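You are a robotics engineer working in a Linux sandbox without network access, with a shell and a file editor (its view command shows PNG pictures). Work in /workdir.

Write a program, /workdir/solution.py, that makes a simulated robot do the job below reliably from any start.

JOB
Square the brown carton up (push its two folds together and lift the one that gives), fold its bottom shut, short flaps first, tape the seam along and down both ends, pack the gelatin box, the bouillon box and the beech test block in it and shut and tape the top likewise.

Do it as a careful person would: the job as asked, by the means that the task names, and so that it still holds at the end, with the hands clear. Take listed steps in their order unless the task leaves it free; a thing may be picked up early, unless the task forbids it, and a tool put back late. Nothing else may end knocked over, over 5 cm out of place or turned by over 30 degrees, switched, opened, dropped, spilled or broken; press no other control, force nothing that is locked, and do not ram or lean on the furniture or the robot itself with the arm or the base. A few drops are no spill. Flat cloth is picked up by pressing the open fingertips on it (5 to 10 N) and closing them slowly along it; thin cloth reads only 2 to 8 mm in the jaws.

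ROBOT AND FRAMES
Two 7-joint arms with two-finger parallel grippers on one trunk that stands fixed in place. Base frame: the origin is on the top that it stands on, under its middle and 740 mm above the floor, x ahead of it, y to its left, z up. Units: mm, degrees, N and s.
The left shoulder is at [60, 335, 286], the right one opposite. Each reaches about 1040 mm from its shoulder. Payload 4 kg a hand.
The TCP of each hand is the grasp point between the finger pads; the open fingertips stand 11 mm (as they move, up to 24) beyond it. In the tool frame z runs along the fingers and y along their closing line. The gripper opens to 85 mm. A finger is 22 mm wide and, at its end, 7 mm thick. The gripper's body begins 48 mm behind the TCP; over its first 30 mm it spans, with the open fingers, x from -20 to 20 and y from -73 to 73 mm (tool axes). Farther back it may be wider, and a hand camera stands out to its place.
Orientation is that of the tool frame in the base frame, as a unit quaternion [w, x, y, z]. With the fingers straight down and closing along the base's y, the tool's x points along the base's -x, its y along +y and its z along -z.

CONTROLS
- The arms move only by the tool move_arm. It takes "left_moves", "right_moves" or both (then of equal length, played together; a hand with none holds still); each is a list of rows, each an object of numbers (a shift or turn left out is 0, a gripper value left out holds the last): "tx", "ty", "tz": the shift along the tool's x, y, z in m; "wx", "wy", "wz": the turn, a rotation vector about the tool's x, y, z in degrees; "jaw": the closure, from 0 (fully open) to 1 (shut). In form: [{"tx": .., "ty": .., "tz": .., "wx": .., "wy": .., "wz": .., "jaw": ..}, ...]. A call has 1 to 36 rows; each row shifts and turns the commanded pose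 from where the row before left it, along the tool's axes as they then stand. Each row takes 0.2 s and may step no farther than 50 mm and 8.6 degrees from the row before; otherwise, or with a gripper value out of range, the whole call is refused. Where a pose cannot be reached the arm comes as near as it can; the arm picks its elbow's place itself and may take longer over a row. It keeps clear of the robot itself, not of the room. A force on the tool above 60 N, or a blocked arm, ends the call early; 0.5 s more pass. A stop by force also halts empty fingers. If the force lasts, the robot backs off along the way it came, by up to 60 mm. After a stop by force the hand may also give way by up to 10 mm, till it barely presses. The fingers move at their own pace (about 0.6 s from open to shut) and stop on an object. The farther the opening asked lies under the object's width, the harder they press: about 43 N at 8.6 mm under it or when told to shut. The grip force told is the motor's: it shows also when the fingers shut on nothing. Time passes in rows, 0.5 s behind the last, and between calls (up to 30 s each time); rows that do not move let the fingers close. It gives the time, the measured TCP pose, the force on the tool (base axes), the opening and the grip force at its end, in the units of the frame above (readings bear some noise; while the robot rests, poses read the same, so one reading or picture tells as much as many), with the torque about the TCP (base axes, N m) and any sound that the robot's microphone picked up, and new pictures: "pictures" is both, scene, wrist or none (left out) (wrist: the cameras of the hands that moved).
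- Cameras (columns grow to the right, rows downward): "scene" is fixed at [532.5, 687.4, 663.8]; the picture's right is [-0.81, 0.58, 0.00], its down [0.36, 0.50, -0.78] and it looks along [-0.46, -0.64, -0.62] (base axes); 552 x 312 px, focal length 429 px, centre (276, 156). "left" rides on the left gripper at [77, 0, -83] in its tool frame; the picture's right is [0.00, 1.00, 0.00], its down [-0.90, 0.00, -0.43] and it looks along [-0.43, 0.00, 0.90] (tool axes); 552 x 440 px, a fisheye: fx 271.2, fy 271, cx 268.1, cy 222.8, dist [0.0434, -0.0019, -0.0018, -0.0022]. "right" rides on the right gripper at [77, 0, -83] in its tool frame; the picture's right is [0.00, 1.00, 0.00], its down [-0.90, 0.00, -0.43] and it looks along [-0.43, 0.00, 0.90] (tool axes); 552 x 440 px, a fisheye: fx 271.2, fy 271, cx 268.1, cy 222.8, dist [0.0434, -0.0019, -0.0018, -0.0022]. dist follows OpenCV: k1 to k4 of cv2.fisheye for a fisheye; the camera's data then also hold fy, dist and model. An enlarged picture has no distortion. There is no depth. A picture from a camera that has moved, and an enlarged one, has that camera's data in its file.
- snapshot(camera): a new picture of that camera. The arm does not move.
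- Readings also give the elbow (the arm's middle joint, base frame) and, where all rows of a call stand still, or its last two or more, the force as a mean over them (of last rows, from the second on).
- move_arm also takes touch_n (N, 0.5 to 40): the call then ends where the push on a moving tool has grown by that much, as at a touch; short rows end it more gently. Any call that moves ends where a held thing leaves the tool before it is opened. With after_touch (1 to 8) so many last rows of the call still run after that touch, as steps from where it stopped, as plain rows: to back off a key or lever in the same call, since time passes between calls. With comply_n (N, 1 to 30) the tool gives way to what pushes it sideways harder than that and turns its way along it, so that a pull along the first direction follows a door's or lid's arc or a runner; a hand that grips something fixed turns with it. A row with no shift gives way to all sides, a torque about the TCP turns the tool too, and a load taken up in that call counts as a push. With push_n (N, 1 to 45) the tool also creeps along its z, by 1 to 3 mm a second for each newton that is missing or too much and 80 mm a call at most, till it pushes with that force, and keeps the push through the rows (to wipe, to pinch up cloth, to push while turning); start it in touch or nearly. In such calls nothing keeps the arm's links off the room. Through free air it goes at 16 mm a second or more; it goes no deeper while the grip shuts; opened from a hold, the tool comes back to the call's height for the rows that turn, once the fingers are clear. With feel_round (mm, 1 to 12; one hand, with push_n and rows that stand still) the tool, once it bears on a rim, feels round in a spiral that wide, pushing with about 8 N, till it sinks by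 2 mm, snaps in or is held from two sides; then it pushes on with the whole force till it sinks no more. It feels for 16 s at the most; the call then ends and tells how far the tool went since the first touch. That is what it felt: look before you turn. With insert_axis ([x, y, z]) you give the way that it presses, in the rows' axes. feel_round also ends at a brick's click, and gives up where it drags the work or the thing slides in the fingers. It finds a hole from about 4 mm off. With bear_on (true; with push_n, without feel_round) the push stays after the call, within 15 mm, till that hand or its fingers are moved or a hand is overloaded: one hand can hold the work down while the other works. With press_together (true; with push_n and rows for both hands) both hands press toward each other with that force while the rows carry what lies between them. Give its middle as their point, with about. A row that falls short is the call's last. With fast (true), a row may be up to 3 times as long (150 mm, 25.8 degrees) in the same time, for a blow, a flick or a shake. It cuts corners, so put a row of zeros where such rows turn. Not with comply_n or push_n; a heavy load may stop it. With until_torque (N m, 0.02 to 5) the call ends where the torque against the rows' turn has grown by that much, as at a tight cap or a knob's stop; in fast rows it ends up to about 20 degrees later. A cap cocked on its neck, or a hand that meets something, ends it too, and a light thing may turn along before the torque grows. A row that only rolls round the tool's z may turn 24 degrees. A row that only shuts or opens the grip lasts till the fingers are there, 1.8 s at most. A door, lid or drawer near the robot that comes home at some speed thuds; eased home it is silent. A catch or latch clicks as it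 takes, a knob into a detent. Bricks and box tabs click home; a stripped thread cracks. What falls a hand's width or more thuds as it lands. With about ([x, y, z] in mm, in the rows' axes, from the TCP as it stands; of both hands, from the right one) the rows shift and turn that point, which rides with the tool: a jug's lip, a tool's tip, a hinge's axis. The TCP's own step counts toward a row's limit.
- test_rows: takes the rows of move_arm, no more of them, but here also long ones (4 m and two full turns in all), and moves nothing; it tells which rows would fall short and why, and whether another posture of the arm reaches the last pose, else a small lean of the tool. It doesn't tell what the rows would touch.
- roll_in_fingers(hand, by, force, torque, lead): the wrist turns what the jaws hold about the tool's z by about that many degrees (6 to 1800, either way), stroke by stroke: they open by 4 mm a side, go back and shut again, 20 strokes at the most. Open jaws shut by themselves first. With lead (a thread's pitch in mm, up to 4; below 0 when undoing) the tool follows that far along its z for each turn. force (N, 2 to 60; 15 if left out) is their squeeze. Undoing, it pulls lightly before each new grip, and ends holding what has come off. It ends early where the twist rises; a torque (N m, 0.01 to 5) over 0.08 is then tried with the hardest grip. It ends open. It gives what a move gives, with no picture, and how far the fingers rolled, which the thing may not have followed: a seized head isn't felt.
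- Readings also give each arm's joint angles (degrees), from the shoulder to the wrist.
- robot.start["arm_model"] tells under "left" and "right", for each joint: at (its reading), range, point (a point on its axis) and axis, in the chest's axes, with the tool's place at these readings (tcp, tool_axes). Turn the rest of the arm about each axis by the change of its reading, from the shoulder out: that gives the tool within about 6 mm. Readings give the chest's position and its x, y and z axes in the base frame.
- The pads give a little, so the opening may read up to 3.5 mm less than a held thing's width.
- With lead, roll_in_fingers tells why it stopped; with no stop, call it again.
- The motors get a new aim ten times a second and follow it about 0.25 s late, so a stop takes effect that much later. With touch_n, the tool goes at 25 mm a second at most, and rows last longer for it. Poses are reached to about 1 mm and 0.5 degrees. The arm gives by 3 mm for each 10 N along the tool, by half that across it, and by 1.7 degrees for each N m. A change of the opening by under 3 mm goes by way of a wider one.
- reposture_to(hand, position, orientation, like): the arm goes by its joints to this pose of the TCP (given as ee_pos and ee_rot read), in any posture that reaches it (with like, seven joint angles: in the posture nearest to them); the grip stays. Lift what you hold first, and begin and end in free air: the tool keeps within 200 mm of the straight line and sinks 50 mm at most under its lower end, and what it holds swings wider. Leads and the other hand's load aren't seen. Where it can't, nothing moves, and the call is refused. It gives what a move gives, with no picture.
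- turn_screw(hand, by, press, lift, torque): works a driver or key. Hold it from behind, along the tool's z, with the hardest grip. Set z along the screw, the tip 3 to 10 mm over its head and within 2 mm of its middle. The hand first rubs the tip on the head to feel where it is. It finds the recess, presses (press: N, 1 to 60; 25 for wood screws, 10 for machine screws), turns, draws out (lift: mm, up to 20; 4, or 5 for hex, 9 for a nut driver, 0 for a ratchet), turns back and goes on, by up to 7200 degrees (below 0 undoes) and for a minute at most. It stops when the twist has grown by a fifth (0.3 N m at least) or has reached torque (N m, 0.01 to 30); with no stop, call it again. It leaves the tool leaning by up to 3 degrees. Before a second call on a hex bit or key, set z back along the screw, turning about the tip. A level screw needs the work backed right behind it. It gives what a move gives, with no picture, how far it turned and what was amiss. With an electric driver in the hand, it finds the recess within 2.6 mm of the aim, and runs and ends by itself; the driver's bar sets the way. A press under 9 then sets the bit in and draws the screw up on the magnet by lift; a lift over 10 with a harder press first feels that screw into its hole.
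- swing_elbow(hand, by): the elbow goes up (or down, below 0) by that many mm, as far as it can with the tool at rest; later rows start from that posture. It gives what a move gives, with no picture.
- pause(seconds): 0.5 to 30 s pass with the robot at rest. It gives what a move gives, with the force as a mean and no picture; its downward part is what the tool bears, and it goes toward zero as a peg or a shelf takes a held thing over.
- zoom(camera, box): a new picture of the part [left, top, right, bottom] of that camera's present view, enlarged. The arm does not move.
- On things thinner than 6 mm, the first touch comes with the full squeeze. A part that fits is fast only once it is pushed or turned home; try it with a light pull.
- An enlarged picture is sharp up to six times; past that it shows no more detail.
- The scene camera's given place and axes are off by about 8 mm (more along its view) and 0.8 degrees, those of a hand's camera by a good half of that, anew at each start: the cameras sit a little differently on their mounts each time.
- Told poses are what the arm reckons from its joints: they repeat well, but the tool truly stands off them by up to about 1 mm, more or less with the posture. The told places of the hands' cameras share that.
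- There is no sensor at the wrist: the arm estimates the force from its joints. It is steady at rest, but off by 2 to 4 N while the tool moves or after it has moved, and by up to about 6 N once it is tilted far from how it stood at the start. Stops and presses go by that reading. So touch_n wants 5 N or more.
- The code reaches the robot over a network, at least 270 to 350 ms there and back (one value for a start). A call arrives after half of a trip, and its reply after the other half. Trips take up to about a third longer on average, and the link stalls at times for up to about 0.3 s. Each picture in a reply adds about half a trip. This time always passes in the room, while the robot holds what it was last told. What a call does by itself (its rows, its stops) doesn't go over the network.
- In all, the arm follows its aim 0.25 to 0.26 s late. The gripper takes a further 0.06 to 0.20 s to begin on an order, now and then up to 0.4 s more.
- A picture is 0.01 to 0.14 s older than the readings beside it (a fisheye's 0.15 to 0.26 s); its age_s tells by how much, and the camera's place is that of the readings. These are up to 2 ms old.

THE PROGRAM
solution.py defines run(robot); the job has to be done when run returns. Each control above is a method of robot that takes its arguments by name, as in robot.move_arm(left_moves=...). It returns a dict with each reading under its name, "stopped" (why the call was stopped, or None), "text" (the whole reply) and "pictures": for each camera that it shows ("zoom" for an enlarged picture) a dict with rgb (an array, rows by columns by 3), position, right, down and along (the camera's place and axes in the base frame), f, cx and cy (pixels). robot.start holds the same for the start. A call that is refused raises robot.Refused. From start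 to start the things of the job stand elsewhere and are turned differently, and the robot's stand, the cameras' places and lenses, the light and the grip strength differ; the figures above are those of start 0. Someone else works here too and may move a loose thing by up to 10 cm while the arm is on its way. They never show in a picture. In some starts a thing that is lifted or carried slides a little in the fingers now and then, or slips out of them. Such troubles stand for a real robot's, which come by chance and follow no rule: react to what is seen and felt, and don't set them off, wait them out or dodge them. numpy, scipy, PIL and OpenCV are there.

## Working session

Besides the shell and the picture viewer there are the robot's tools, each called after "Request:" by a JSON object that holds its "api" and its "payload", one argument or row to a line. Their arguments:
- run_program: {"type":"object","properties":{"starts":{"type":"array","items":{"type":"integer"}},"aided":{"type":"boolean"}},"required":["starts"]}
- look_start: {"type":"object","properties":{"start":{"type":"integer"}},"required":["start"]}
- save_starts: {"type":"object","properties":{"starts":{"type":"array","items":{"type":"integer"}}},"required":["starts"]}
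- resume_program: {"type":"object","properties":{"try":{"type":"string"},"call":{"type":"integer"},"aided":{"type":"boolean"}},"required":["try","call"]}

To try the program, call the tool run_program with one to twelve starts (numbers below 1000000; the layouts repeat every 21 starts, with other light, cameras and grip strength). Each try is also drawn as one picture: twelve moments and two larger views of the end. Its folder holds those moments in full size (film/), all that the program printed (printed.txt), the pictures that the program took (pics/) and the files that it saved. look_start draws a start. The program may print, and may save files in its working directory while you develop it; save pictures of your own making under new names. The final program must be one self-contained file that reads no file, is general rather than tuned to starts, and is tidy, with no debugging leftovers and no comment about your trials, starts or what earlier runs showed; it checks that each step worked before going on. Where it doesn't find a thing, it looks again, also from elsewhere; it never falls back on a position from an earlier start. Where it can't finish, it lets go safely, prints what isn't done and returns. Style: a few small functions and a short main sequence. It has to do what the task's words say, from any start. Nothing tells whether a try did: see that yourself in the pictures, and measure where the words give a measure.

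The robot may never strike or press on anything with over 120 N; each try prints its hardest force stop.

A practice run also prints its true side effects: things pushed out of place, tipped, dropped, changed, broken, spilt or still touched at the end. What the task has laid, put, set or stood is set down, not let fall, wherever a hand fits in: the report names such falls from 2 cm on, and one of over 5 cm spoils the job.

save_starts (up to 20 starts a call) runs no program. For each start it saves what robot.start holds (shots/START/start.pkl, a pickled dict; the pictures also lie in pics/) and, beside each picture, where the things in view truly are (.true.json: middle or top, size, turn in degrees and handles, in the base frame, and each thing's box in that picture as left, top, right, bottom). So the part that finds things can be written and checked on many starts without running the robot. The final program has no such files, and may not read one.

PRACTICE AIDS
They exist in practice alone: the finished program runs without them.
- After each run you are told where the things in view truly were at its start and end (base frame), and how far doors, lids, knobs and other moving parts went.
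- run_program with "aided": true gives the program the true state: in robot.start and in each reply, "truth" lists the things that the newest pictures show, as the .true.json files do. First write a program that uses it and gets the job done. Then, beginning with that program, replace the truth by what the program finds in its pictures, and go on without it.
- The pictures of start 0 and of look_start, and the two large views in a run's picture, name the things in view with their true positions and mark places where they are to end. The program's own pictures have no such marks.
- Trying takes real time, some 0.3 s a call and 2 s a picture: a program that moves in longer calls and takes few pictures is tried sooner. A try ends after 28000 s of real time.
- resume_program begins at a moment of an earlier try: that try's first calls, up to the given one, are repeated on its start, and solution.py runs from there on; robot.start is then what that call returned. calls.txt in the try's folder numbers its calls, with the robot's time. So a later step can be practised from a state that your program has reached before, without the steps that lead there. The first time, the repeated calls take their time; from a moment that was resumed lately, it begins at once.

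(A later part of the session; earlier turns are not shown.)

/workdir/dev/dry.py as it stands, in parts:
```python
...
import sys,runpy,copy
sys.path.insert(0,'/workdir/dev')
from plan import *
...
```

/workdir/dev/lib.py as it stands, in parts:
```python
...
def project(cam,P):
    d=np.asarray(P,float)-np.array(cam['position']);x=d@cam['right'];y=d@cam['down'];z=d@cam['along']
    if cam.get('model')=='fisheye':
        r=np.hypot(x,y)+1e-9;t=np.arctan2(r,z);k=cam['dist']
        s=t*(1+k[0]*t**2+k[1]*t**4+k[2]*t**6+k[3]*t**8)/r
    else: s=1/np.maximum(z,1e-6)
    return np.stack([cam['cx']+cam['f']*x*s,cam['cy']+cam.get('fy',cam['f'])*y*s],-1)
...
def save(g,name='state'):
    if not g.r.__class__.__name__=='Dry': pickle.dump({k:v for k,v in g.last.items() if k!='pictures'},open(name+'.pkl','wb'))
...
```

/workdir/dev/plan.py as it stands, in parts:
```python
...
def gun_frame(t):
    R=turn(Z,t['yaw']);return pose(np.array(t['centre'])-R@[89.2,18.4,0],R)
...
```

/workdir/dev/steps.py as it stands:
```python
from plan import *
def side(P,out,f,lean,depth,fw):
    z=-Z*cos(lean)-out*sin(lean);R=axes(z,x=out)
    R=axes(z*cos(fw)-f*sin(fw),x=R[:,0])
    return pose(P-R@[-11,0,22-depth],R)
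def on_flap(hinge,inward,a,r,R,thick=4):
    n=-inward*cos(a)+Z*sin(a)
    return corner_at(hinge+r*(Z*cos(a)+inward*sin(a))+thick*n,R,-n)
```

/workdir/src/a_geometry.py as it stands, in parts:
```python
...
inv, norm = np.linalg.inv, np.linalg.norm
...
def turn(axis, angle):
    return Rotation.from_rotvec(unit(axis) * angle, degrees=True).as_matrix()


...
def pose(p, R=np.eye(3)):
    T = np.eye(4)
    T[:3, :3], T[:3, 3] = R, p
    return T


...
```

Request:
{"api": "run_program", "payload": {
  "starts": [1,2,3,5,6,9,11,12,14,15,16,19],
  "aided": true
}}

```text
start 1: the program ran to its end; ended at 19 s after 10 calls; force stops 0; side effects: none; picture: runs/035_start1/film.png
truly, at the start (base frame, mm): brown carton middle [142.0, 80.0, 2.0], turned 90.0 degrees; gelatin box middle [6.0, -207.0, 15.0], turned 13.0 degrees; brown carton inside top [187.0, 80.0, 79.0], turned 90.0 degrees; bouillon box middle [242.0, -248.0, 16.0], turned -101.0 degrees; beech test block middle [165.0, -89.0, 18.0], turned -133.0 degrees; brown carton back bottom flap middle [231.0, 230.0, 11.0], turned to 0.0 degrees (shut 90.0, open 0.0); brown carton front bottom flap middle [231.0, 80.0, 2.0], turned to 0.0 degrees (shut 90.0, open 0.0); brown carton left bottom flap middle [227.0, 45.0, 8.0], turned to 0.0 degrees (shut 90.0, open 0.0); brown carton back wall middle [142.0, 230.0, 11.0], turned to 178.0 degrees (shut 90.0, open 0.0); brown carton left wall middle [142.0, 45.0, 8.0], turned to 2.0 degrees (shut 90.0, open 0.0); brown carton back top flap middle [53.0, 230.0, 11.0], turned to 0.0 degrees (shut 90.0, open 0.0)
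truly, at the end (base frame, mm): brown carton middle [142.0, 80.0, 2.0], turned 90.0 degrees; gelatin box middle [6.0, -207.0, 15.0], turned 13.0 degrees; brown carton inside top [187.0, 80.0, 79.0], turned 90.0 degrees; bouillon box middle [242.0, -248.0, 16.0], turned -101.0 degrees; beech test block middle [165.0, -89.0, 18.0], turned -133.0 degrees; red tape gun middle [98.0, 501.0, 29.0], turned -170.0 degrees
truly, parts that move: brown carton back bottom flap turns from 90 (shut) to 0 (open) degrees: 0 at the start, 0 to 0 on the way, 0 at the end; brown carton front bottom flap turns from 90 (shut) to 0 (open) degrees: 0 at the start, 0 to 0 on the way, 0 at the end; brown carton left bottom flap turns from 90 (shut) to 0 (open) degrees: 0 at the start, 0 to 0 on the way, 0 at the end; brown carton back wall turns from 90 (shut) to 0 (open) degrees: 178 at the start, 178 to 178 on the way, 178 at the end; brown carton left wall turns from 90 (shut) to 0 (open) degrees: 2 at the start, 2 to 2 on the way, 2 at the end; brown carton back top flap turns from 90 (shut) to 0 (open) degrees: 0 at the start, 0 to 0 on the way, 0 at the end
242 40 18.5

start 2: the program ran to its end; ended at 37 s after 12 calls; force stops 0; side effects: none; picture: runs/035_start2/film.png
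truly, at the start (base frame, mm): brown carton middle [164.0, -35.0, 2.0], turned -85.0 degrees; gelatin box middle [317.0, 240.0, 15.0], turned 72.0 degrees; brown carton inside top [120.0, -39.0, 79.0], turned -85.0 degrees; bouillon box middle [62.0, 139.0, 16.0], turned 95.0 degrees; beech test block middle [119.0, 230.0, 18.0], turned 38.0 degrees; carton leaflet middle [514.0, -6.0, 133.0], turned -89.0 degrees; brown carton front top flap middle [253.0, -27.0, 2.0], turned to 0.0 degrees (shut 90.0, open 0.0); brown carton left top flap middle [246.0, 8.0, 8.0], turned to 0.0 degrees (shut 90.0, open 0.0); brown carton back top flap middle [266.0, -176.0, 11.0], turned to 0.0 degrees (shut 90.0, open 0.0); brown carton left wall middle [161.0, 0.0, 8.0], turned to 2.0 degrees (shut 90.0, open 0.0); brown carton back wall middle [177.0, -184.0, 11.0], turned to 178.0 degrees (shut 90.0, open 0.0); brown carton left bottom flap middle [76.0, -8.0, 8.0], turned to 0.0 degrees (shut 90.0, open 0.0)
truly, at the end (base frame, mm): brown carton middle [164.0, -35.0, 2.0], turned -85.0 degrees; gelatin box middle [317.0, 240.0, 15.0], turned 72.0 degrees; brown carton inside top [120.0, -39.0, 79.0], turned -85.0 degrees; bouillon box middle [62.0, 139.0, 16.0], turned 95.0 degrees; beech test block middle [119.0, 230.0, 18.0], turned 38.0 degrees; red tape gun middle [202.0, -494.0, 29.0], turned -9.0 degrees
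truly, parts that move: brown carton front top flap turns from 90 (shut) to 0 (open) degrees: 0 at the start, 0 to 0 on the way, 0 at the end; brown carton left top flap turns from 90 (shut) to 0 (open) degrees: 0 at the start, 0 to 0 on the way, 0 at the end; brown carton back top flap turns from 90 (shut) to 0 (open) degrees: 0 at the start, 0 to 0 on the way, 0 at the end; brown carton left wall turns from 90 (shut) to 0 (open) degrees: 2 at the start, 2 to 2 on the way, 2 at the end; brown carton back wall turns from 90 (shut) to 0 (open) degrees: 178 at the start, 178 to 178 on the way, 178 at the end; brown carton left bottom flap turns from 90 (shut) to 0 (open) degrees: 0 at the start, 0 to 0 on the way, 0 at the end; brown carton back bottom flap turns from 90 (shut) to 0 (open) degrees: 0 at the start, 0 to 0 on the way, 0 at the end
241 67 36.1

start 3: the program crashed; ended at 34 s after 10 calls; force stops 0; side effects: none; picture: runs/035_start3/film.png
truly, at the start (base frame, mm): brown carton middle [44.0, 157.0, 2.0], turned 135.0 degrees; gelatin box middle [281.0, -80.0, 15.0], turned -57.0 degrees; brown carton inside top [75.0, 189.0, 79.0], turned 135.0 degrees; bouillon box middle [110.0, -178.0, 16.0], turned 50.0 degrees; beech test block middle [321.0, 47.0, 18.0], turned -176.0 degrees; brown carton left bottom flap middle [129.0, 192.0, 8.0], turned to 0.0 degrees (shut 90.0, open 0.0); brown carton left wall middle [69.0, 132.0, 8.0], turned to 2.0 degrees (shut 90.0, open 0.0)
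truly, at the end (base frame, mm): brown carton middle [44.0, 157.0, 2.0], turned 135.0 degrees; gelatin box middle [281.0, -80.0, 15.0], turned -57.0 degrees; brown carton inside top [75.0, 189.0, 79.0], turned 135.0 degrees; bouillon box middle [110.0, -178.0, 16.0], turned 50.0 degrees; beech test block middle [321.0, 47.0, 18.0], turned -176.0 degrees
truly, parts that move: brown carton left bottom flap turns from 90 (shut) to 0 (open) degrees: 0 at the start, 0 to 0 on the way, 0 at the end; brown carton left wall turns from 90 (shut) to 0 (open) degrees: 2 at the start, 2 to 2 on the way, 2 at the end; brown carton front bottom flap turns from 90 (shut) to 0 (open) degrees: 0 at the start, 0 to 0 on the way, 0 at the end; brown carton left top flap turns from 90 (shut) to 0 (open) degrees: 0 at the start, 0 to 0 on the way, 0 at the end; brown carton front top flap turns from 90 (shut) to 0 (open) degrees: 0 at the start, 0 to 0 on the way, 0 at the end
Traceback (most recent call last):
  File "solution.py", line 380, in run
    a.reach(h,[view(eye*m,target*m,up)])
    ~~~~~~~^^^^^^^^^^^^^^^^^^^^^^^^^^^^^
  File "solution.py", line 357, in reach
    self.hop(h, T, q)
    ~~~~~~~~^^^^^^^^^
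  File "solution.py", line 365, in hop
    raise Failed(f"a move ended early ({self.reply['stopped']})")
<run_path>.Failed: a move ended early (stopped (right hand): the arm was blocked (forearm on something outside); the commanded pose is now the measured one)

start 5: the program crashed; ended at 33 s after 10 calls; force stops 0; side effects: none; picture: runs/035_start5/film.png
truly, at the start (base frame, mm): brown carton middle [44.0, 157.0, 2.0], turned 135.0 degrees; gelatin box middle [94.0, -118.0, 15.0], turned -138.0 degrees; brown carton inside top [75.0, 189.0, 79.0], turned 135.0 degrees; bouillon box middle [330.0, -13.0, 16.0], turned 152.0 degrees; beech test block middle [222.0, 10.0, 18.0], turned -60.0 degrees; brown carton left bottom flap middle [129.0, 192.0, 8.0], turned to 0.0 degrees (shut 90.0, open 0.0); brown carton left wall middle [69.0, 132.0, 8.0], turned to 2.0 degrees (shut 90.0, open 0.0); brown carton front bottom flap middle [107.0, 220.0, 2.0], turned to 0.0 degrees (shut 90.0, open 0.0); brown carton left top flap middle [9.0, 72.0, 8.0], turned to 0.0 degrees (shut 90.0, open 0.0)
truly, at the end (base frame, mm): brown carton middle [44.0, 157.0, 2.0], turned 135.0 degrees; gelatin box middle [94.0, -118.0, 15.0], turned -138.0 degrees; brown carton inside top [75.0, 189.0, 79.0], turned 135.0 degrees; bouillon box middle [330.0, -13.0, 16.0], turned 152.0 degrees; beech test block middle [222.0, 10.0, 18.0], turned -60.0 degrees
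truly, parts that move: brown carton left bottom flap turns from 90 (shut) to 0 (open) degrees: 0 at the start, 0 to 0 on the way, 0 at the end; brown carton left wall turns from 90 (shut) to 0 (open) degrees: 2 at the start, 2 to 2 on the way, 2 at the end; brown carton front bottom flap turns from 90 (shut) to 0 (open) degrees: 0 at the start, 0 to 0 on the way, 0 at the end; brown carton left top flap turns from 90 (shut) to 0 (open) degrees: 0 at the start, 0 to 0 on the way, 0 at the end
Traceback (most recent call last):
  File "solution.py", line 380, in run
    a.reach(h,[view(eye*m,target*m,up)])
    ~~~~~~~^^^^^^^^^^^^^^^^^^^^^^^^^^^^^
  File "solution.py", line 357, in reach
    self.hop(h, T, q)
    ~~~~~~~~^^^^^^^^^
  File "solution.py", line 365, in hop
    raise Failed(f"a move ended early ({self.reply['stopped']})")
<run_path>.Failed: a move ended early (stopped (right hand): the arm was blocked (forearm on something outside); the commanded pose is now the measured one)

start 6: the program ran to its end; ended at 22 s after 10 calls; force stops 0; side effects: none; picture: runs/035_start6/film.png
truly, at the start (base frame, mm): brown carton middle [142.0, 80.0, 2.0], turned 90.0 degrees; gelatin box middle [50.0, -135.0, 15.0], turned -3.0 degrees; brown carton inside top [187.0, 80.0, 79.0], turned 90.0 degrees; bouillon box middle [192.0, -244.0, 16.0], turned -69.0 degrees; beech test block middle [163.0, -70.0, 18.0], turned -13.0 degrees; brown carton back bottom flap middle [231.0, 230.0, 11.0], turned to 0.0 degrees (shut 90.0, open 0.0); brown carton front bottom flap middle [231.0, 80.0, 2.0], turned to 0.0 degrees (shut 90.0, open 0.0); brown carton left bottom flap middle [227.0, 45.0, 8.0], turned to 0.0 degrees (shut 90.0, open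 0.0); brown carton back wall middle [142.0, 230.0, 11.0], turned to 178.0 degrees (shut 90.0, open 0.0); brown carton left wall middle [142.0, 45.0, 8.0], turned to 2.0 degrees (shut 90.0, open 0.0)
truly, at the end (base frame, mm): gelatin box middle [50.0, -135.0, 15.0], turned -3.0 degrees; brown carton inside top [187.0, 80.0, 79.0], turned 90.0 degrees; bouillon box middle [192.0, -244.0, 16.0], turned -69.0 degrees; beech test block middle [163.0, -70.0, 18.0], turned -13.0 degrees; red tape gun middle [98.0, 501.0, 29.0], turned -170.0 degrees
truly, parts that move: brown carton back bottom flap turns from 90 (shut) to 0 (open) degrees: 0 at the start, 0 to 0 on the way, 0 at the end; brown carton front bottom flap turns from 90 (shut) to 0 (open) degrees: 0 at the start, 0 to 0 on the way, 0 at the end; brown carton left bottom flap turns from 90 (shut) to 0 (open) degrees: 0 at the start, 0 to 0 on the way, 0 at the end; brown carton back wall turns from 90 (shut) to 0 (open) degrees: 178 at the start, 178 to 178 on the way, 178 at the end; brown carton left wall turns from 90 (shut) to 0 (open) degrees: 2 at the start, 2 to 2 on the way, 2 at the end; brown carton back top flap turns from 90 (shut) to 0 (open) degrees: 0 at the start, 0 to 0 on the way, 0 at the end
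327 35 21.3

start 9: the program ran to its end; ended at 24 s after 11 calls; force stops 0; side effects: none; picture: runs/035_start9/film.png
truly, at the start (base frame, mm): brown carton middle [161.0, 107.0, 2.0], turned 100.0 degrees; gelatin box middle [69.0, -103.0, 15.0], turned -72.0 degrees; brown carton inside top [205.0, 115.0, 79.0], turned 100.0 degrees; bouillon box middle [207.0, -64.0, 16.0], turned 19.0 degrees; beech test block middle [209.0, -168.0, 18.0], turned 39.0 degrees; brown carton back bottom flap middle [224.0, 270.0, 11.0], turned to 0.0 degrees (shut 90.0, open 0.0); brown carton front bottom flap middle [249.0, 122.0, 2.0], turned to 0.0 degrees (shut 90.0, open 0.0); brown carton left bottom flap middle [251.0, 87.0, 8.0], turned to 0.0 degrees (shut 90.0, open 0.0); brown carton back wall middle [136.0, 255.0, 11.0], turned to 178.0 degrees (shut 90.0, open 0.0); brown carton left wall middle [167.0, 73.0, 8.0], turned to 2.0 degrees (shut 90.0, open 0.0)
truly, at the end (base frame, mm): brown carton middle [161.0, 107.0, 2.0], turned 100.0 degrees; gelatin box middle [69.0, -103.0, 15.0], turned -72.0 degrees; brown carton inside top [205.0, 115.0, 79.0], turned 100.0 degrees; bouillon box middle [207.0, -64.0, 16.0], turned 19.0 degrees; beech test block middle [209.0, -168.0, 18.0], turned 39.0 degrees; red tape gun middle [133.0, 468.0, 29.0], turned 174.0 degrees
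truly, parts that move: brown carton back bottom flap turns from 90 (shut) to 0 (open) degrees: 0 at the start, 0 to 0 on the way, 0 at the end; brown carton front bottom flap turns from 90 (shut) to 0 (open) degrees: 0 at the start, 0 to 0 on the way, 0 at the end; brown carton left bottom flap turns from 90 (shut) to 0 (open) degrees: 0 at the start, 0 to 0 on the way, 0 at the end; brown carton back wall turns from 90 (shut) to 0 (open) degrees: 178 at the start, 178 to 178 on the way, 178 at the end; brown carton left wall turns from 90 (shut) to 0 (open) degrees: 2 at the start, 2 to 2 on the way, 2 at the end; brown carton back top flap turns from 90 (shut) to 0 (open) degrees: 0 at the start, 0 to 0 on the way, 0 at the end
276 52 23.1

start 11: the program ran to its end; ended at 21 s after 10 calls; force stops 0; side effects: none; picture: runs/035_start11/film.png
truly, at the start (base frame, mm): brown carton middle [142.0, 80.0, 2.0], turned 90.0 degrees; gelatin box middle [-5.0, -224.0, 15.0], turned -79.0 degrees; brown carton inside top [187.0, 80.0, 79.0], turned 90.0 degrees; bouillon box middle [128.0, -230.0, 16.0], turned 30.0 degrees; beech test block middle [217.0, -94.0, 18.0], turned -16.0 degrees; brown carton back bottom flap middle [231.0, 230.0, 11.0], turned to 0.0 degrees (shut 90.0, open 0.0); brown carton front bottom flap middle [231.0, 80.0, 2.0], turned to 0.0 degrees (shut 90.0, open 0.0); brown carton left bottom flap middle [227.0, 45.0, 8.0], turned to 0.0 degrees (shut 90.0, open 0.0); brown carton back wall middle [142.0, 230.0, 11.0], turned to 178.0 degrees (shut 90.0, open 0.0); brown carton left wall middle [142.0, 45.0, 8.0], turned to 2.0 degrees (shut 90.0, open 0.0)
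truly, at the end (base frame, mm): brown carton middle [142.0, 80.0, 2.0], turned 90.0 degrees; gelatin box middle [-5.0, -224.0, 15.0], turned -79.0 degrees; brown carton inside top [187.0, 80.0, 79.0], turned 90.0 degrees; bouillon box middle [128.0, -230.0, 16.0], turned 30.0 degrees; beech test block middle [217.0, -94.0, 18.0], turned -16.0 degrees; red tape gun middle [98.0, 501.0, 29.0], turned -170.0 degrees
truly, parts that move: brown carton back bottom flap turns from 90 (shut) to 0 (open) degrees: 0 at the start, 0 to 0 on the way, 0 at the end; brown carton front bottom flap turns from 90 (shut) to 0 (open) degrees: 0 at the start, 0 to 0 on the way, 0 at the end; brown carton left bottom flap turns from 90 (shut) to 0 (open) degrees: 0 at the start, 0 to 0 on the way, 0 at the end; brown carton back wall turns from 90 (shut) to 0 (open) degrees: 178 at the start, 178 to 178 on the way, 178 at the end; brown carton left wall turns from 90 (shut) to 0 (open) degrees: 2 at the start, 2 to 2 on the way, 2 at the end; brown carton back top flap turns from 90 (shut) to 0 (open) degrees: 0 at the start, 0 to 0 on the way, 0 at the end
331 34 20.4

start 12: the program crashed; ended at 22 s after 8 calls; force stops 0; side effects: none; picture: runs/035_start12/film.png
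truly, at the start (base frame, mm): brown carton middle [99.0, 123.0, 2.0], turned 123.0 degrees; gelatin box middle [85.0, -157.0, 15.0], turned 148.0 degrees; brown carton inside top [137.0, 147.0, 79.0], turned 123.0 degrees; bouillon box middle [300.0, -28.0, 16.0], turned 61.0 degrees; beech test block middle [194.0, -123.0, 18.0], turned 129.0 degrees; brown carton left bottom flap middle [190.0, 140.0, 8.0], turned to 0.0 degrees (shut 90.0, open 0.0); brown carton front bottom flap middle [174.0, 172.0, 2.0], turned to 0.0 degrees (shut 90.0, open 0.0); brown carton left wall middle [119.0, 94.0, 8.0], turned to 2.0 degrees (shut 90.0, open 0.0); brown carton back bottom flap middle [92.0, 297.0, 11.0], turned to 0.0 degrees (shut 90.0, open 0.0)
truly, at the end (base frame, mm): brown carton middle [99.0, 123.0, 2.0], turned 123.0 degrees; gelatin box middle [85.0, -157.0, 15.0], turned 148.0 degrees; brown carton inside top [137.0, 147.0, 79.0], turned 123.0 degrees; bouillon box middle [300.0, -28.0, 16.0], turned 61.0 degrees; beech test block middle [194.0, -123.0, 18.0], turned 129.0 degrees
truly, parts that move: brown carton left bottom flap turns from 90 (shut) to 0 (open) degrees: 0 at the start, 0 to 0 on the way, 0 at the end; brown carton front bottom flap turns from 90 (shut) to 0 (open) degrees: 0 at the start, 0 to 0 on the way, 0 at the end; brown carton left wall turns from 90 (shut) to 0 (open) degrees: 2 at the start, 2 to 2 on the way, 2 at the end; brown carton back bottom flap turns from 90 (shut) to 0 (open) degrees: 0 at the start, 0 to 0 on the way, 0 at the end
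Traceback (most recent call last):
  File "solution.py", line 380, in run
    a.reach(h,[view(eye*m,target*m,up)])
    ~~~~~~~^^^^^^^^^^^^^^^^^^^^^^^^^^^^^
  File "solution.py", line 357, in reach
    self.hop(h, T, q)
    ~~~~~~~~^^^^^^^^^
  File "solution.py", line 365, in hop
    raise Failed(f"a move ended early ({self.reply['stopped']})")
<run_path>.Failed: a move ended early (stopped (right hand): the arm was blocked (forearm on something outside); the commanded pose is now the measured one)

start 14: the program ran to its end; ended at 36 s after 11 calls; force stops 0; side effects: none; picture: runs/035_start14/film.png
truly, at the start (base frame, mm): gelatin box middle [201.0, 306.0, 15.0], turned 56.0 degrees; brown carton inside top [150.0, -30.0, 79.0], turned -97.0 degrees; bouillon box middle [180.0, 178.0, 16.0], turned 1.0 degrees; beech test block middle [13.0, 237.0, 18.0], turned -160.0 degrees; carton leaflet middle [484.0, 3.0, 133.0], turned -98.0 degrees; brown carton left top flap middle [283.0, -11.0, 8.0], turned to 0.0 degrees (shut 90.0, open 0.0); brown carton front top flap middle [283.0, -47.0, 2.0], turned to 0.0 degrees (shut 90.0, open 0.0); brown carton left wall middle [199.0, -1.0, 8.0], turned to 2.0 degrees (shut 90.0, open 0.0); brown carton back top flap middle [264.0, -196.0, 11.0], turned to 0.0 degrees (shut 90.0, open 0.0); brown carton left bottom flap middle [115.0, 10.0, 8.0], turned to 0.0 degrees (shut 90.0, open 0.0); brown carton front bottom flap middle [106.0, -24.0, 2.0], turned to 0.0 degrees (shut 90.0, open 0.0); brown carton back wall middle [176.0, -184.0, 11.0], turned to 178.0 degrees (shut 90.0, open 0.0); blue drive gear middle [198.0, 765.0, 12.0], turned -70.0 degrees; brown carton back bottom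 flap middle [87.0, -173.0, 11.0], turned to 0.0 degrees (shut 90.0, open 0.0)
truly, at the end (base frame, mm): brown carton middle [194.0, -36.0, 2.0], turned -97.0 degrees; gelatin box middle [201.0, 306.0, 15.0], turned 56.0 degrees; brown carton inside top [150.0, -30.0, 79.0], turned -97.0 degrees; bouillon box middle [180.0, 178.0, 16.0], turned 1.0 degrees; beech test block middle [13.0, 237.0, 18.0], turned -160.0 degrees; red tape gun middle [191.0, -485.0, 29.0], turned 5.0 degrees
truly, parts that move: brown carton left top flap turns from 90 (shut) to 0 (open) degrees: 0 at the start, 0 to 0 on the way, 0 at the end; brown carton front top flap turns from 90 (shut) to 0 (open) degrees: 0 at the start, 0 to 0 on the way, 0 at the end; brown carton left wall turns from 90 (shut) to 0 (open) degrees: 2 at the start, 2 to 2 on the way, 2 at the end; brown carton back top flap turns from 90 (shut) to 0 (open) degrees: 0 at the start, 0 to 0 on the way, 0 at the end; brown carton left bottom flap turns from 90 (shut) to 0 (open) degrees: 0 at the start, 0 to 0 on the way, 0 at the end; brown carton front bottom flap turns from 90 (shut) to 0 (open) degrees: 0 at the start, 0 to 0 on the way, 0 at the end; brown carton back wall turns from 90 (shut) to 0 (open) degrees: 178 at the start, 178 to 178 on the way, 178 at the end; brown carton back bottom flap turns from 90 (shut) to 0 (open) degrees: 0 at the start, 0 to 0 on the way, 0 at the end
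242 66 34.9

start 15: the program ran to its end; ended at 23 s after 11 calls; force stops 0; side effects: none; picture: runs/035_start15/film.png
truly, at the start (base frame, mm): brown carton middle [142.0, 80.0, 2.0], turned 90.0 degrees; gelatin box middle [152.0, -93.0, 15.0], turned -51.0 degrees; brown carton inside top [187.0, 80.0, 79.0], turned 90.0 degrees; bouillon box middle [252.0, -159.0, 16.0], turned 101.0 degrees; beech test block middle [145.0, -243.0, 18.0], turned 4.0 degrees; brown carton back bottom flap middle [231.0, 230.0, 11.0], turned to 0.0 degrees (shut 90.0, open 0.0); brown carton front bottom flap middle [231.0, 80.0, 2.0], turned to 0.0 degrees (shut 90.0, open 0.0); brown carton left bottom flap middle [227.0, 45.0, 8.0], turned to 0.0 degrees (shut 90.0, open 0.0); brown carton right bottom flap middle [227.0, 265.0, 4.0], turned to -0.0 degrees (shut 90.0, open 0.0); brown carton back wall middle [142.0, 230.0, 11.0], turned to 178.0 degrees (shut 90.0, open 0.0); brown carton left wall middle [142.0, 45.0, 8.0], turned to 2.0 degrees (shut 90.0, open 0.0); brown carton right wall middle [142.0, 265.0, 4.0], turned to 2.0 degrees (shut 90.0, open 0.0)
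truly, at the end (base frame, mm): brown carton middle [142.0, 80.0, 2.0], turned 90.0 degrees; gelatin box middle [152.0, -93.0, 15.0], turned -51.0 degrees; brown carton inside top [187.0, 80.0, 79.0], turned 90.0 degrees; bouillon box middle [252.0, -159.0, 16.0], turned 101.0 degrees; beech test block middle [145.0, -243.0, 18.0], turned 4.0 degrees; red tape gun middle [98.0, 501.0, 29.0], turned -170.0 degrees
truly, parts that move: brown carton back bottom flap turns from 90 (shut) to 0 (open) degrees: 0 at the start, 0 to 0 on the way, 0 at the end; brown carton front bottom flap turns from 90 (shut) to 0 (open) degrees: 0 at the start, 0 to 0 on the way, 0 at the end; brown carton left bottom flap turns from 90 (shut) to 0 (open) degrees: 0 at the start, 0 to 0 on the way, 0 at the end; brown carton right bottom flap turns from 90 (shut) to 0 (open) degrees: -0 at the start, -0 to -0 on the way, -0 at the end; brown carton back wall turns from 90 (shut) to 0 (open) degrees: 178 at the start, 178 to 178 on the way, 178 at the end; brown carton left wall turns from 90 (shut) to 0 (open) degrees: 2 at the start, 2 to 2 on the way, 2 at the end; brown carton right wall turns from 90 (shut) to 0 (open) degrees: 2 at the start, 2 to 2 on the way, 2 at the end; brown carton back top flap turns from 90 (shut) to 0 (open) degrees: 0 at the start, 0 to 0 on the way, 0 at the end
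282 47 22.2

start 16: the program ran to its end; ended at 38 s after 14 calls; force stops 0; side effects: none; picture: runs/035_start16/film.png
truly, at the start (base frame, mm): brown carton middle [140.0, 23.0, 2.0], turned 86.0 degrees; brown carton inside top [185.0, 21.0, 79.0], turned 86.0 degrees; bouillon box middle [110.0, -172.0, 16.0], turned -171.0 degrees; beech test block middle [253.0, -210.0, 18.0], turned -85.0 degrees; brown carton front bottom flap middle [229.0, 18.0, 2.0], turned to 0.0 degrees (shut 90.0, open 0.0); brown carton left bottom flap middle [223.0, -17.0, 8.0], turned to 0.0 degrees (shut 90.0, open 0.0); brown carton back bottom flap middle [238.0, 167.0, 11.0], turned to 0.0 degrees (shut 90.0, open 0.0); brown carton left wall middle [138.0, -12.0, 8.0], turned to 2.0 degrees (shut 90.0, open 0.0); brown carton back wall middle [150.0, 173.0, 11.0], turned to 178.0 degrees (shut 90.0, open 0.0)
truly, at the end (base frame, mm): brown carton middle [140.0, 23.0, 2.0], turned 86.0 degrees; gelatin box middle [0.0, -206.0, 15.0], turned -84.0 degrees; brown carton inside top [185.0, 21.0, 79.0], turned 86.0 degrees; bouillon box middle [110.0, -172.0, 16.0], turned -171.0 degrees; beech test block middle [253.0, -210.0, 18.0], turned -85.0 degrees
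truly, parts that move: brown carton front bottom flap turns from 90 (shut) to 0 (open) degrees: 0 at the start, 0 to 0 on the way, 0 at the end; brown carton left bottom flap turns from 90 (shut) to 0 (open) degrees: 0 at the start, 0 to 0 on the way, 0 at the end; brown carton back bottom flap turns from 90 (shut) to 0 (open) degrees: 0 at the start, 0 to 0 on the way, 0 at the end; brown carton left wall turns from 90 (shut) to 0 (open) degrees: 2 at the start, 2 to 2 on the way, 2 at the end; brown carton back wall turns from 90 (shut) to 0 (open) degrees: 178 at the start, 178 to 178 on the way, 178 at the end; brown carton left top flap turns from 90 (shut) to 0 (open) degrees: 0 at the start, 0 to 0 on the way, 0 at the end; brown carton back top flap turns from 90 (shut) to 0 (open) degrees: 0 at the start, 0 to 0 on the way, 0 at the end
324 53 37.8

start 19: the program crashed; ended at 33 s after 10 calls; force stops 0; side effects: none; picture: runs/035_start19/film.png
truly, at the start (base frame, mm): brown carton middle [28.0, 149.0, 2.0], turned 140.0 degrees; gelatin box middle [92.0, -200.0, 15.0], turned -104.0 degrees; brown carton inside top [57.0, 183.0, 79.0], turned 140.0 degrees; bouillon box middle [175.0, 42.0, 16.0], turned 169.0 degrees; beech test block middle [331.0, -95.0, 18.0], turned 170.0 degrees; brown carton left bottom flap middle [110.0, 191.0, 8.0], turned to 0.0 degrees (shut 90.0, open 0.0); brown carton left wall middle [55.0, 126.0, 8.0], turned to 2.0 degrees (shut 90.0, open 0.0); brown carton front bottom flap middle [85.0, 217.0, 2.0], turned to 0.0 degrees (shut 90.0, open 0.0); brown carton left top flap middle [0.0, 61.0, 8.0], turned to 0.0 degrees (shut 90.0, open 0.0)
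truly, at the end (base frame, mm): brown carton middle [28.0, 149.0, 2.0], turned 140.0 degrees; gelatin box middle [92.0, -200.0, 15.0], turned -104.0 degrees; brown carton inside top [57.0, 183.0, 79.0], turned 140.0 degrees; bouillon box middle [175.0, 42.0, 16.0], turned 169.0 degrees; beech test block middle [331.0, -95.0, 18.0], turned 170.0 degrees
truly, parts that move: brown carton left bottom flap turns from 90 (shut) to 0 (open) degrees: 0 at the start, 0 to 0 on the way, 0 at the end; brown carton left wall turns from 90 (shut) to 0 (open) degrees: 2 at the start, 2 to 2 on the way, 2 at the end; brown carton front bottom flap turns from 90 (shut) to 0 (open) degrees: 0 at the start, 0 to 0 on the way, 0 at the end; brown carton left top flap turns from 90 (shut) to 0 (open) degrees: 0 at the start, 0 to 0 on the way, 0 at the end
Traceback (most recent call last):
  File "solution.py", line 380, in run
    a.reach(h,[view(eye*m,target*m,up)])
    ~~~~~~~^^^^^^^^^^^^^^^^^^^^^^^^^^^^^
  File "solution.py", line 357, in reach
    self.hop(h, T, q)
    ~~~~~~~~^^^^^^^^^
  File "solution.py", line 365, in hop
    raise Failed(f"a move ended early ({self.reply['stopped']})")
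<run_path>.Failed: a move ended early (stopped (right hand): the arm was blocked (forearm on something outside); the commanded pose is now the measured one)
```

```bash
cd /workdir && cat runs/03[5-9]*/printed.txt runs/04*/printed.txt
```

```text
242 40 18.5
331 34 20.4
Traceback (most recent call last):
  File "solution.py", line 380, in run
    a.reach(h,[view(eye*m,target*m,up)])
    ~~~~~~~^^^^^^^^^^^^^^^^^^^^^^^^^^^^^
  File "solution.py", line 357, in reach
    self.hop(h, T, q)
    ~~~~~~~~^^^^^^^^^
  File "solution.py", line 365, in hop
    raise Failed(f"a move ended early ({self.reply['stopped']})")
<run_path>.Failed: a move ended early (stopped (right hand): the arm was blocked (forearm on something outside); the commanded pose is now the measured one)
242 66 34.9
282 47 22.2
324 53 37.8
Traceback (most recent call last):
  File "solution.py", line 380, in run
    a.reach(h,[view(eye*m,target*m,up)])
    ~~~~~~~^^^^^^^^^^^^^^^^^^^^^^^^^^^^^
  File "solution.py", line 357, in reach
    self.hop(h, T, q)
    ~~~~~~~~^^^^^^^^^
  File "solution.py", line 365, in hop
    raise Failed(f"a move ended early ({self.reply['stopped']})")
<run_path>.Failed: a move ended early (stopped (right hand): the arm was blocked (forearm on something outside); the commanded pose is now the measured one)
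241 67 36.1
Traceback (most recent call last):
  File "solution.py", line 380, in run
    a.reach(h,[view(eye*m,target*m,up)])
    ~~~~~~~^^^^^^^^^^^^^^^^^^^^^^^^^^^^^
  File "solution.py", line 357, in reach
    self.hop(h, T, q)
    ~~~~~~~~^^^^^^^^^
  File "solution.py", line 365, in hop
    raise Failed(f"a move ended early ({self.reply['stopped']})")
<run_path>.Failed: a move ended early (stopped (right hand): the arm was blocked (forearm on something outside); the commanded pose is now the measured one)
Traceback (most recent call last):
  File "solution.py", line 380, in run
    a.reach(h,[view(eye*m,target*m,up)])
    ~~~~~~~^^^^^^^^^^^^^^^^^^^^^^^^^^^^^
  File "solution.py", line 357, in reach
    self.hop(h, T, q)
    ~~~~~~~~^^^^^^^^^
  File "solution.py", line 365, in hop
    raise Failed(f"a move ended early ({self.reply['stopped']})")
<run_path>.Failed: a move ended early (stopped (right hand): the arm was blocked (forearm on something outside); the commanded pose is now the measured one)
327 35 21.3
276 52 23.1cat: 'runs/04*/printed.txt': No such file or directory
```

```bash
cd /workdir && python3 - <<'EOF'
import glob
from PIL import Image
ims=[Image.open(sorted(glob.glob(f'runs/035_start{s}/film/*'))[-1]).resize((480,300)) for s in (3,5,12,19)]
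M=Image.new('RGB',(960,600))
for i,m in enumerate(ims): M.paste(m,(i%2*480,i//2*300))
M.save('/tmp/s.png')
EOF
ls runs/035_start3/pics; cat runs/035_start3/calls.txt
```

```text
000_left.json
000_left.png
000_right.json
000_right.png
000_scene.json
000_scene.png
004_right.json
004_right.png
009_left.json
009_left.png
013_left.json
013_left.png
1 1.3 s move_arm
2 6.7 s reposture_to
3 7.1 s snapshot
4 14.2 s reposture_to
5 21.9 s reposture_to
6 22.2 s snapshot
7 25.6 s reposture_to
8 28.6 s reposture_to
9 29.0 s snapshot
10 33.6 s reposture_to
```

View /tmp/s.png

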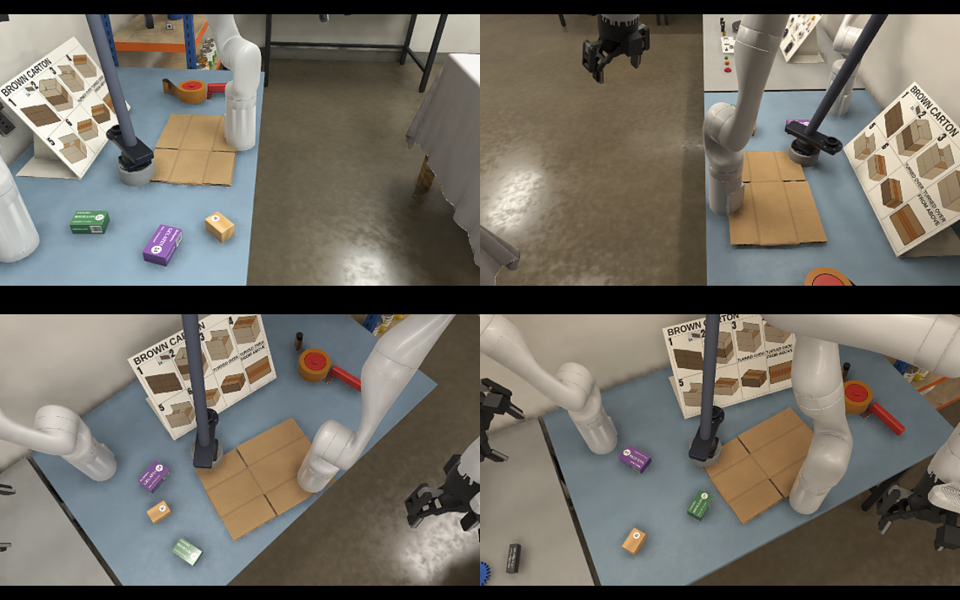

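```bash
cd /workdir && cat > dev/data.py <<'EOF'
import json,glob,pickle,numpy as np
from PIL import Image
def load(f):
    j=json.load(open(f[:-4]+'.json'));p={k:(np.array(v) if isinstance(v,list) else v) for k,v in j.items()};p['rgb']=np.array(Image.open(f).convert('RGB'));p['file']=f;return p
def pics(run,pat='*'): return [load(f) for f in sorted(glob.glob(f'/workdir/runs/{run}/pics/{pat}.png'))]
EOF
cat runs/035_start3/pics/004_right.json; echo; cat > /tmp/mos.py <<'EOF'
import sys
sys.path.insert(0,'/workdir/dev')
from lib import *
from data import *
tiles=[]
for s in (1,9,16,3,12,19,2,14):
    ps=[p for p in pics(f'035_start{s}') if '/000' not in p['file']]
    sc=4.4
    Xg,Yg=np.meshgrid(np.arange(750,-750,-sc),np.arange(900,-900,-sc),indexing='ij');P=np.stack([Xg,Yg,0*Xg],-1)
    best=np.zeros(Xg.shape+(3,),np.uint8);bs=np.full(Xg.shape,-9.)
    for p in ps:
        uv=project(p,P).astype(np.float32);im=cv2.remap(p['rgb'],uv[...,0],uv[...,1],cv2.INTER_LINEAR)
        f=im.astype(float)+1;blue=(np.log(f[...,2]/f[...,0])>0.15)&(f.max(-1)>60)
        sc_=blue*3+(f.max(-1)>55)*2-np.linalg.norm(P-p['position'],axis=-1)/1000
        m=sc_>bs;best[m]=im[m];bs[m]=sc_[m]
    f=lambda x,y:(int((900-y)/sc),int((750-x)/sc));im=best
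    for g in range(-800,901,200):
        cv2.line(im,f(g,900),f(g,-900),(60,60,60),1);cv2.line(im,f(750,g),f(-750,g),(60,60,60),1)
    for c in [(60,330),(60,-330),(0,0)]: cv2.circle(im,f(*c),int(46/sc),(255,0,0),1)
    cv2.putText(im,str(s),(5,20),0,0.7,(255,255,0),2);tiles.append(im)
Image.fromarray(np.vstack([np.hstack(tiles[i:i+4]) for i in (0,4)])).save('/tmp/s.png')
EOF
python3 /tmp/mos.py
```

```text
{"position": [200.1, -180.1, 558.7], "right": [0.0027, 0.9984, 0.056], "down": [0.9962, 0.0022, -0.0869], "along": [-0.0868, 0.0561, -0.9947], "f": 271.2, "cx": 268.1, "cy": 222.8, "fy": 271.0, "dist": [0.0434, -0.0019, -0.0018, -0.0022], "model": "fisheye", "age_s": 0.17}
```

View /tmp/s.png

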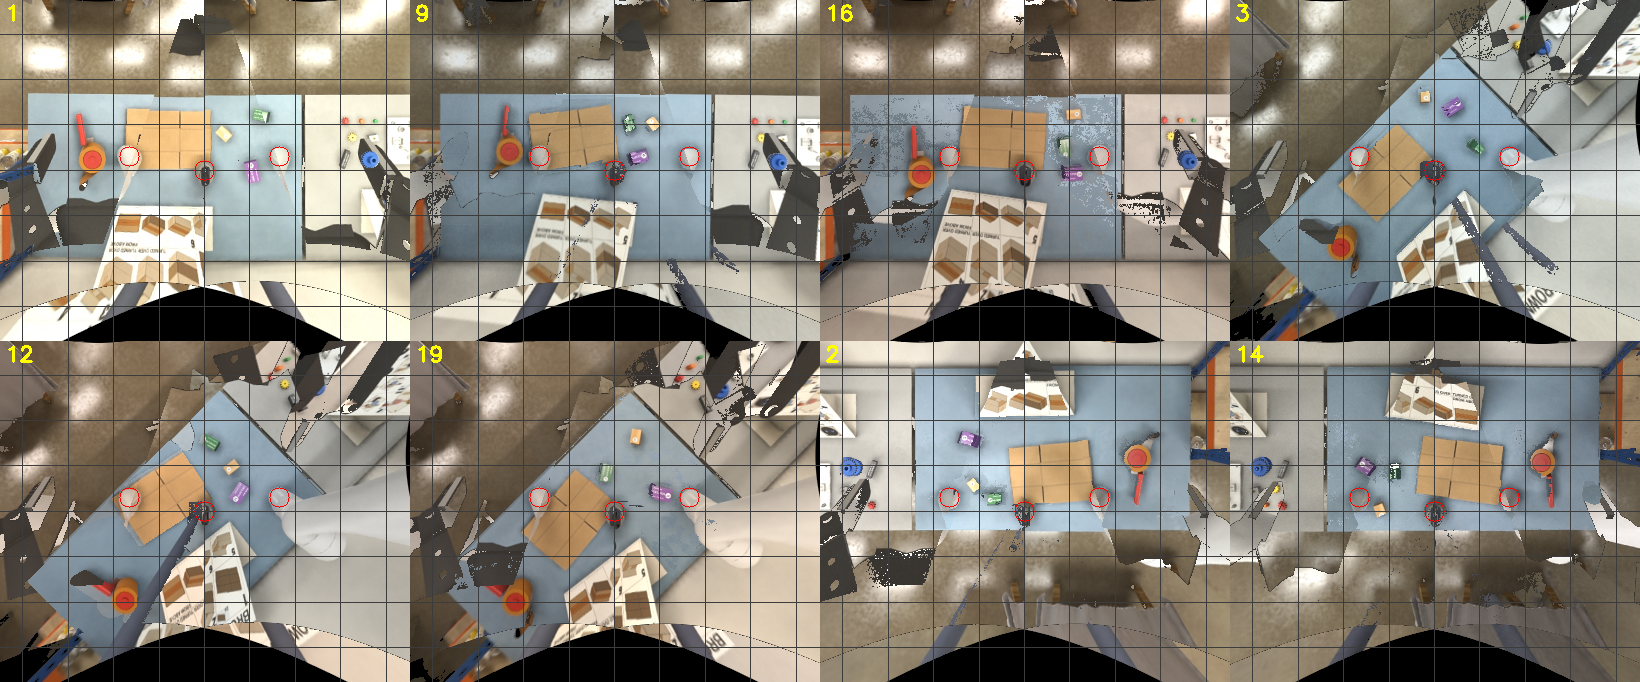

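```bash
cd /workdir && cat > /tmp/col.py <<'EOF'
import sys
sys.path.insert(0,'/workdir/dev')
from steps import *
from data import *
np.set_printoptions(precision=2)
rows={}
def lc(rgb): f=rgb.astype(float)+4;return np.stack([np.log(f[...,0]/f[...,1]),np.log(f[...,2]/f[...,1]),f.max(-1)],-1)
for f in sorted(glob.glob('runs/035*/views.pkl')):
    V=pickle.load(open(f,'rb'));tr={t['name']:t for v in V for t in v[2]}
    for h,p,t,_ in V:
        names={a['name'] for a in t};L=lc(p['rgb']);S={}
        def samp(T,hx,hy,z):
            P=np.array([[a,b,z,1] for a in np.linspace(-hx,hx,9) for b in np.linspace(-hy,hy,9)])@T.T;uv=project(p,P[:,:3]).round().astype(int)
            if uv.min()<0 or uv[:,0].max()>551 or uv[:,1].max()>439: return None
            return np.median(L[uv[:,1],uv[:,0]],0)
        fr=lambda n:pose([*tr[n]['centre'][:2],0],turn(Z,tr[n]['yaw']))
        if 'brown carton' in tr:
            S['carton']=samp(fr('brown carton'),100,60,8);S['table']=samp(fr('brown carton')@pose([0,-155,0]),100,10,0);S['floor']=samp(fr('brown carton')@pose([0,-290,0]),200,30,0)
        for n in('gelatin box','bouillon box','beech test block'):
            if n in names: S[n[:5]]=samp(fr(n),26,16,32)
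        if 'red tape gun' in names:
            G=gun_frame(tr['red tape gun']);S['handle']=samp(G,50,5,15);S['hub']=samp(G@pose([123,26,0]),20,20,27);S['roll']=samp(G@pose([123+47,26,0]),3,8,25)
        S['grip']=np.median(L[400:430,230:300].reshape(-1,3),0)
        for k,v in S.items():
            if v is not None: rows.setdefault(k,[]).append(v)
for k,v in rows.items(): v=np.array(v);print(k.ljust(7),len(v),'R/G',np.percentile(v[:,0],[3,20,50,80,97]),'B/G',np.percentile(v[:,1],[3,20,50,80,97]),'V',np.percentile(v[:,2],[3,50,97]).round())
ims=[pickle.load(open(f'runs/035_start{s}/views.pkl','rb'))[i][1]['rgb'] for s,i in((1,0),(1,1),(16,0),(16,1),(14,0),(14,1))]
Image.fromarray(np.vstack([np.hstack(ims[0::2]),np.hstack(ims[1::2])])).resize((1325,704),Image.LANCZOS).save('/tmp/s.png')
EOF
python3 /tmp/col.py
```

```text
Traceback (most recent call last):
  File "/tmp/col.py", line 27, in <module>
    ims=[pickle.load(open(f'runs/035_start{s}/views.pkl','rb'))[i][1]['rgb'] for s,i in((1,0),(1,1),(16,0),(16,1),(14,0),(14,1))]
                     ~~~~^^^^^^^^^^^^^^^^^^^^^^^^^^^^^^^^^^^^^
FileNotFoundError: [Errno 2] No such file or directory: 'runs/035_start1/views.pkl'
```

View /tmp/s.png

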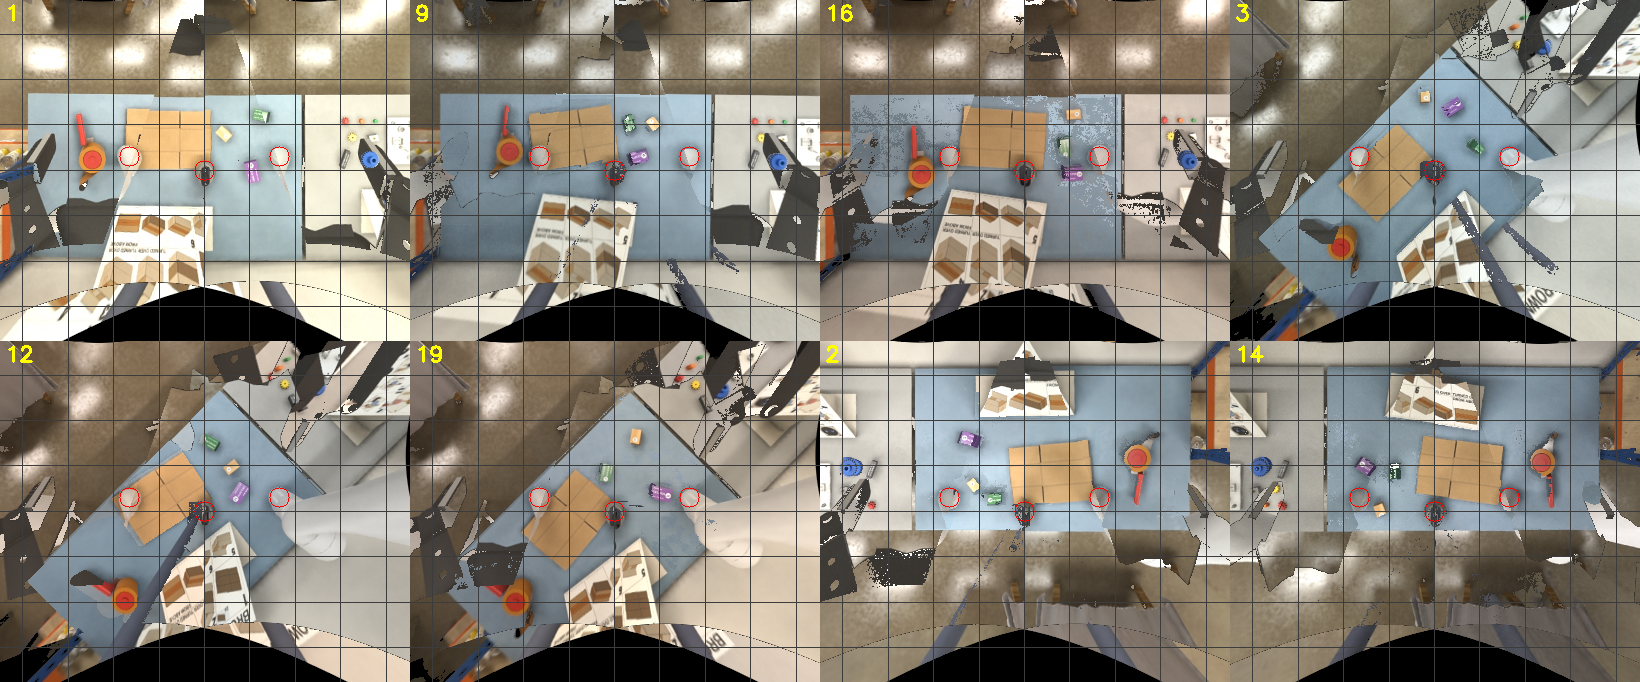

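```bash
cd /workdir && cat >> dev/data.py <<'EOF'
def truth(s):
    seen={}
    for f in glob.glob(f'/workdir/shots/{s}/pics/*.true.json'):
        j=json.load(open(f))
        for t in (j if isinstance(j,list) else j.get('things',j)): seen[t['name']]=t
    gun={9:(133,468,174),2:(202,-494,-9),14:(191,-485,5),12:(-333,377,-124),**{k:(98,501,-170) for k in(0,1,6,11,15)},**{k:(-285,424,-125) for k in(3,4,5,7,8,10,13,17,18)}}.get(s)
    if gun: seen.setdefault('red tape gun',{'centre':[*gun[:2],29],'yaw':gun[2]})
    if s==14: seen['brown carton']={'centre':[194,-36,2],'yaw':-97}
    if s==16: seen['gelatin box']={'centre':[0,-206,15],'yaw':-84}
    return seen
SURVEY=(1,2,3,5,6,9,11,12,14,15,16,19)
EOF
cat > /tmp/col.py <<'EOF'
import sys
sys.path.insert(0,'/workdir/dev')
from steps import *
from data import *
np.set_printoptions(precision=2)
rows={}
def lc(rgb): f=rgb.astype(float)+4;return np.stack([np.log(f[...,0]/f[...,1]),np.log(f[...,2]/f[...,1]),f.max(-1)],-1)
for s in SURVEY:
    tr=truth(s)
    for p in pics(f'035_start{s}','*t')[2:]:
        L=lc(p['rgb']);S={}
        def samp(T,hx,hy,z):
            P=np.array([[a,b,z,1] for a in np.linspace(-hx,hx,9) for b in np.linspace(-hy,hy,9)])@T.T;uv=project(p,P[:,:3]).round().astype(int)
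            if uv.min()<0 or uv[:,0].max()>551 or uv[:,1].max()>(439 if hx==200 else 275) or np.linalg.norm(T[:2,3]-p['position'][:2])>350: return None
            return np.median(L[uv[:,1],uv[:,0]],0)
        fr=lambda n:pose([*tr[n]['centre'][:2],0],turn(Z,tr[n]['yaw']))
        S['carton']=samp(fr('brown carton'),100,60,8);S['table']=samp(fr('brown carton')@pose([0,-155,0]),100,10,0);S['floor']=samp(fr('brown carton')@pose([0,-290,0]),200,30,0)
        for n in('gelatin box','bouillon box','beech test block'): S[n[:5]]=samp(fr(n),26,16,32)
        if 'red tape gun' in tr:
            G=gun_frame(tr['red tape gun']);S['handle']=samp(G,50,5,15);S['hub']=samp(G@pose([123,26,0]),20,20,27);S['roll']=samp(G@pose([123+47,26,0]),3,8,25)
        S['grip']=np.median(L[400:430,230:300].reshape(-1,3),0)
        for k,v in S.items():
            if v is not None: rows.setdefault(k,[]).append(v)
for k,v in rows.items(): v=np.array(v);print(k.ljust(7),len(v),'R/G',np.percentile(v[:,0],[0,20,50,80,100]),'B/G',np.percentile(v[:,1],[0,20,50,80,100]),'V',np.percentile(v[:,2],[3,50,97]).round())
ims=[pics(f'035_start{s}','*t')[2+i]['rgb'] for s,i in((1,0),(1,1),(16,0),(16,1),(14,0),(14,1))]
Image.fromarray(np.vstack([np.hstack(ims[0::2]),np.hstack(ims[1::2])])).resize((1325,704),Image.LANCZOS).save('/tmp/s.png')
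EOF
python3 /tmp/col.py
```

```text
carton  19 R/G [0.16 0.19 0.21 0.24 0.27] B/G [-0.41 -0.38 -0.35 -0.33 -0.29] V [180. 194. 248.]
floor   23 R/G [0.   0.05 0.07 0.13 0.17] B/G [-0.27 -0.22 -0.14 -0.08 -0.02] V [ 94. 124. 162.]
beech   17 R/G [0.   0.1  0.14 0.18 0.26] B/G [-0.39 -0.32 -0.28 -0.26 -0.22] V [224. 250. 259.]
hub     9 R/G [0.8  0.96 1.08 1.1  1.13] B/G [-0.26 -0.19 -0.15 -0.12 -0.08] V [161. 190. 219.]
roll    6 R/G [0.01 0.14 0.35 0.45 0.75] B/G [-0.9  -0.58 -0.41 -0.2  -0.06] V [158. 193. 259.]
grip    44 R/G [-0.1   0.02  0.04  0.09  0.12] B/G [-0.24 -0.11 -0.07 -0.03  0.03] V [ 46.  66. 210.]
gelat   16 R/G [0.   0.16 0.25 0.29 0.36] B/G [0.04 0.12 0.31 0.36 0.49] V [156. 186. 258.]
bouil   15 R/G [-0.35 -0.3  -0.21 -0.1  -0.03] B/G [-0.38 -0.29 -0.19 -0.14 -0.09] V [146. 184. 249.]
table   9 R/G [-0.14 -0.11 -0.09 -0.06 -0.02] B/G [0.01 0.04 0.06 0.07 0.07] V [132. 174. 191.]
handle  3 R/G [0.84 0.84 0.84 0.94 1.  ] B/G [-0.12 -0.12 -0.11 -0.11 -0.11] V [182. 197. 219.]
```

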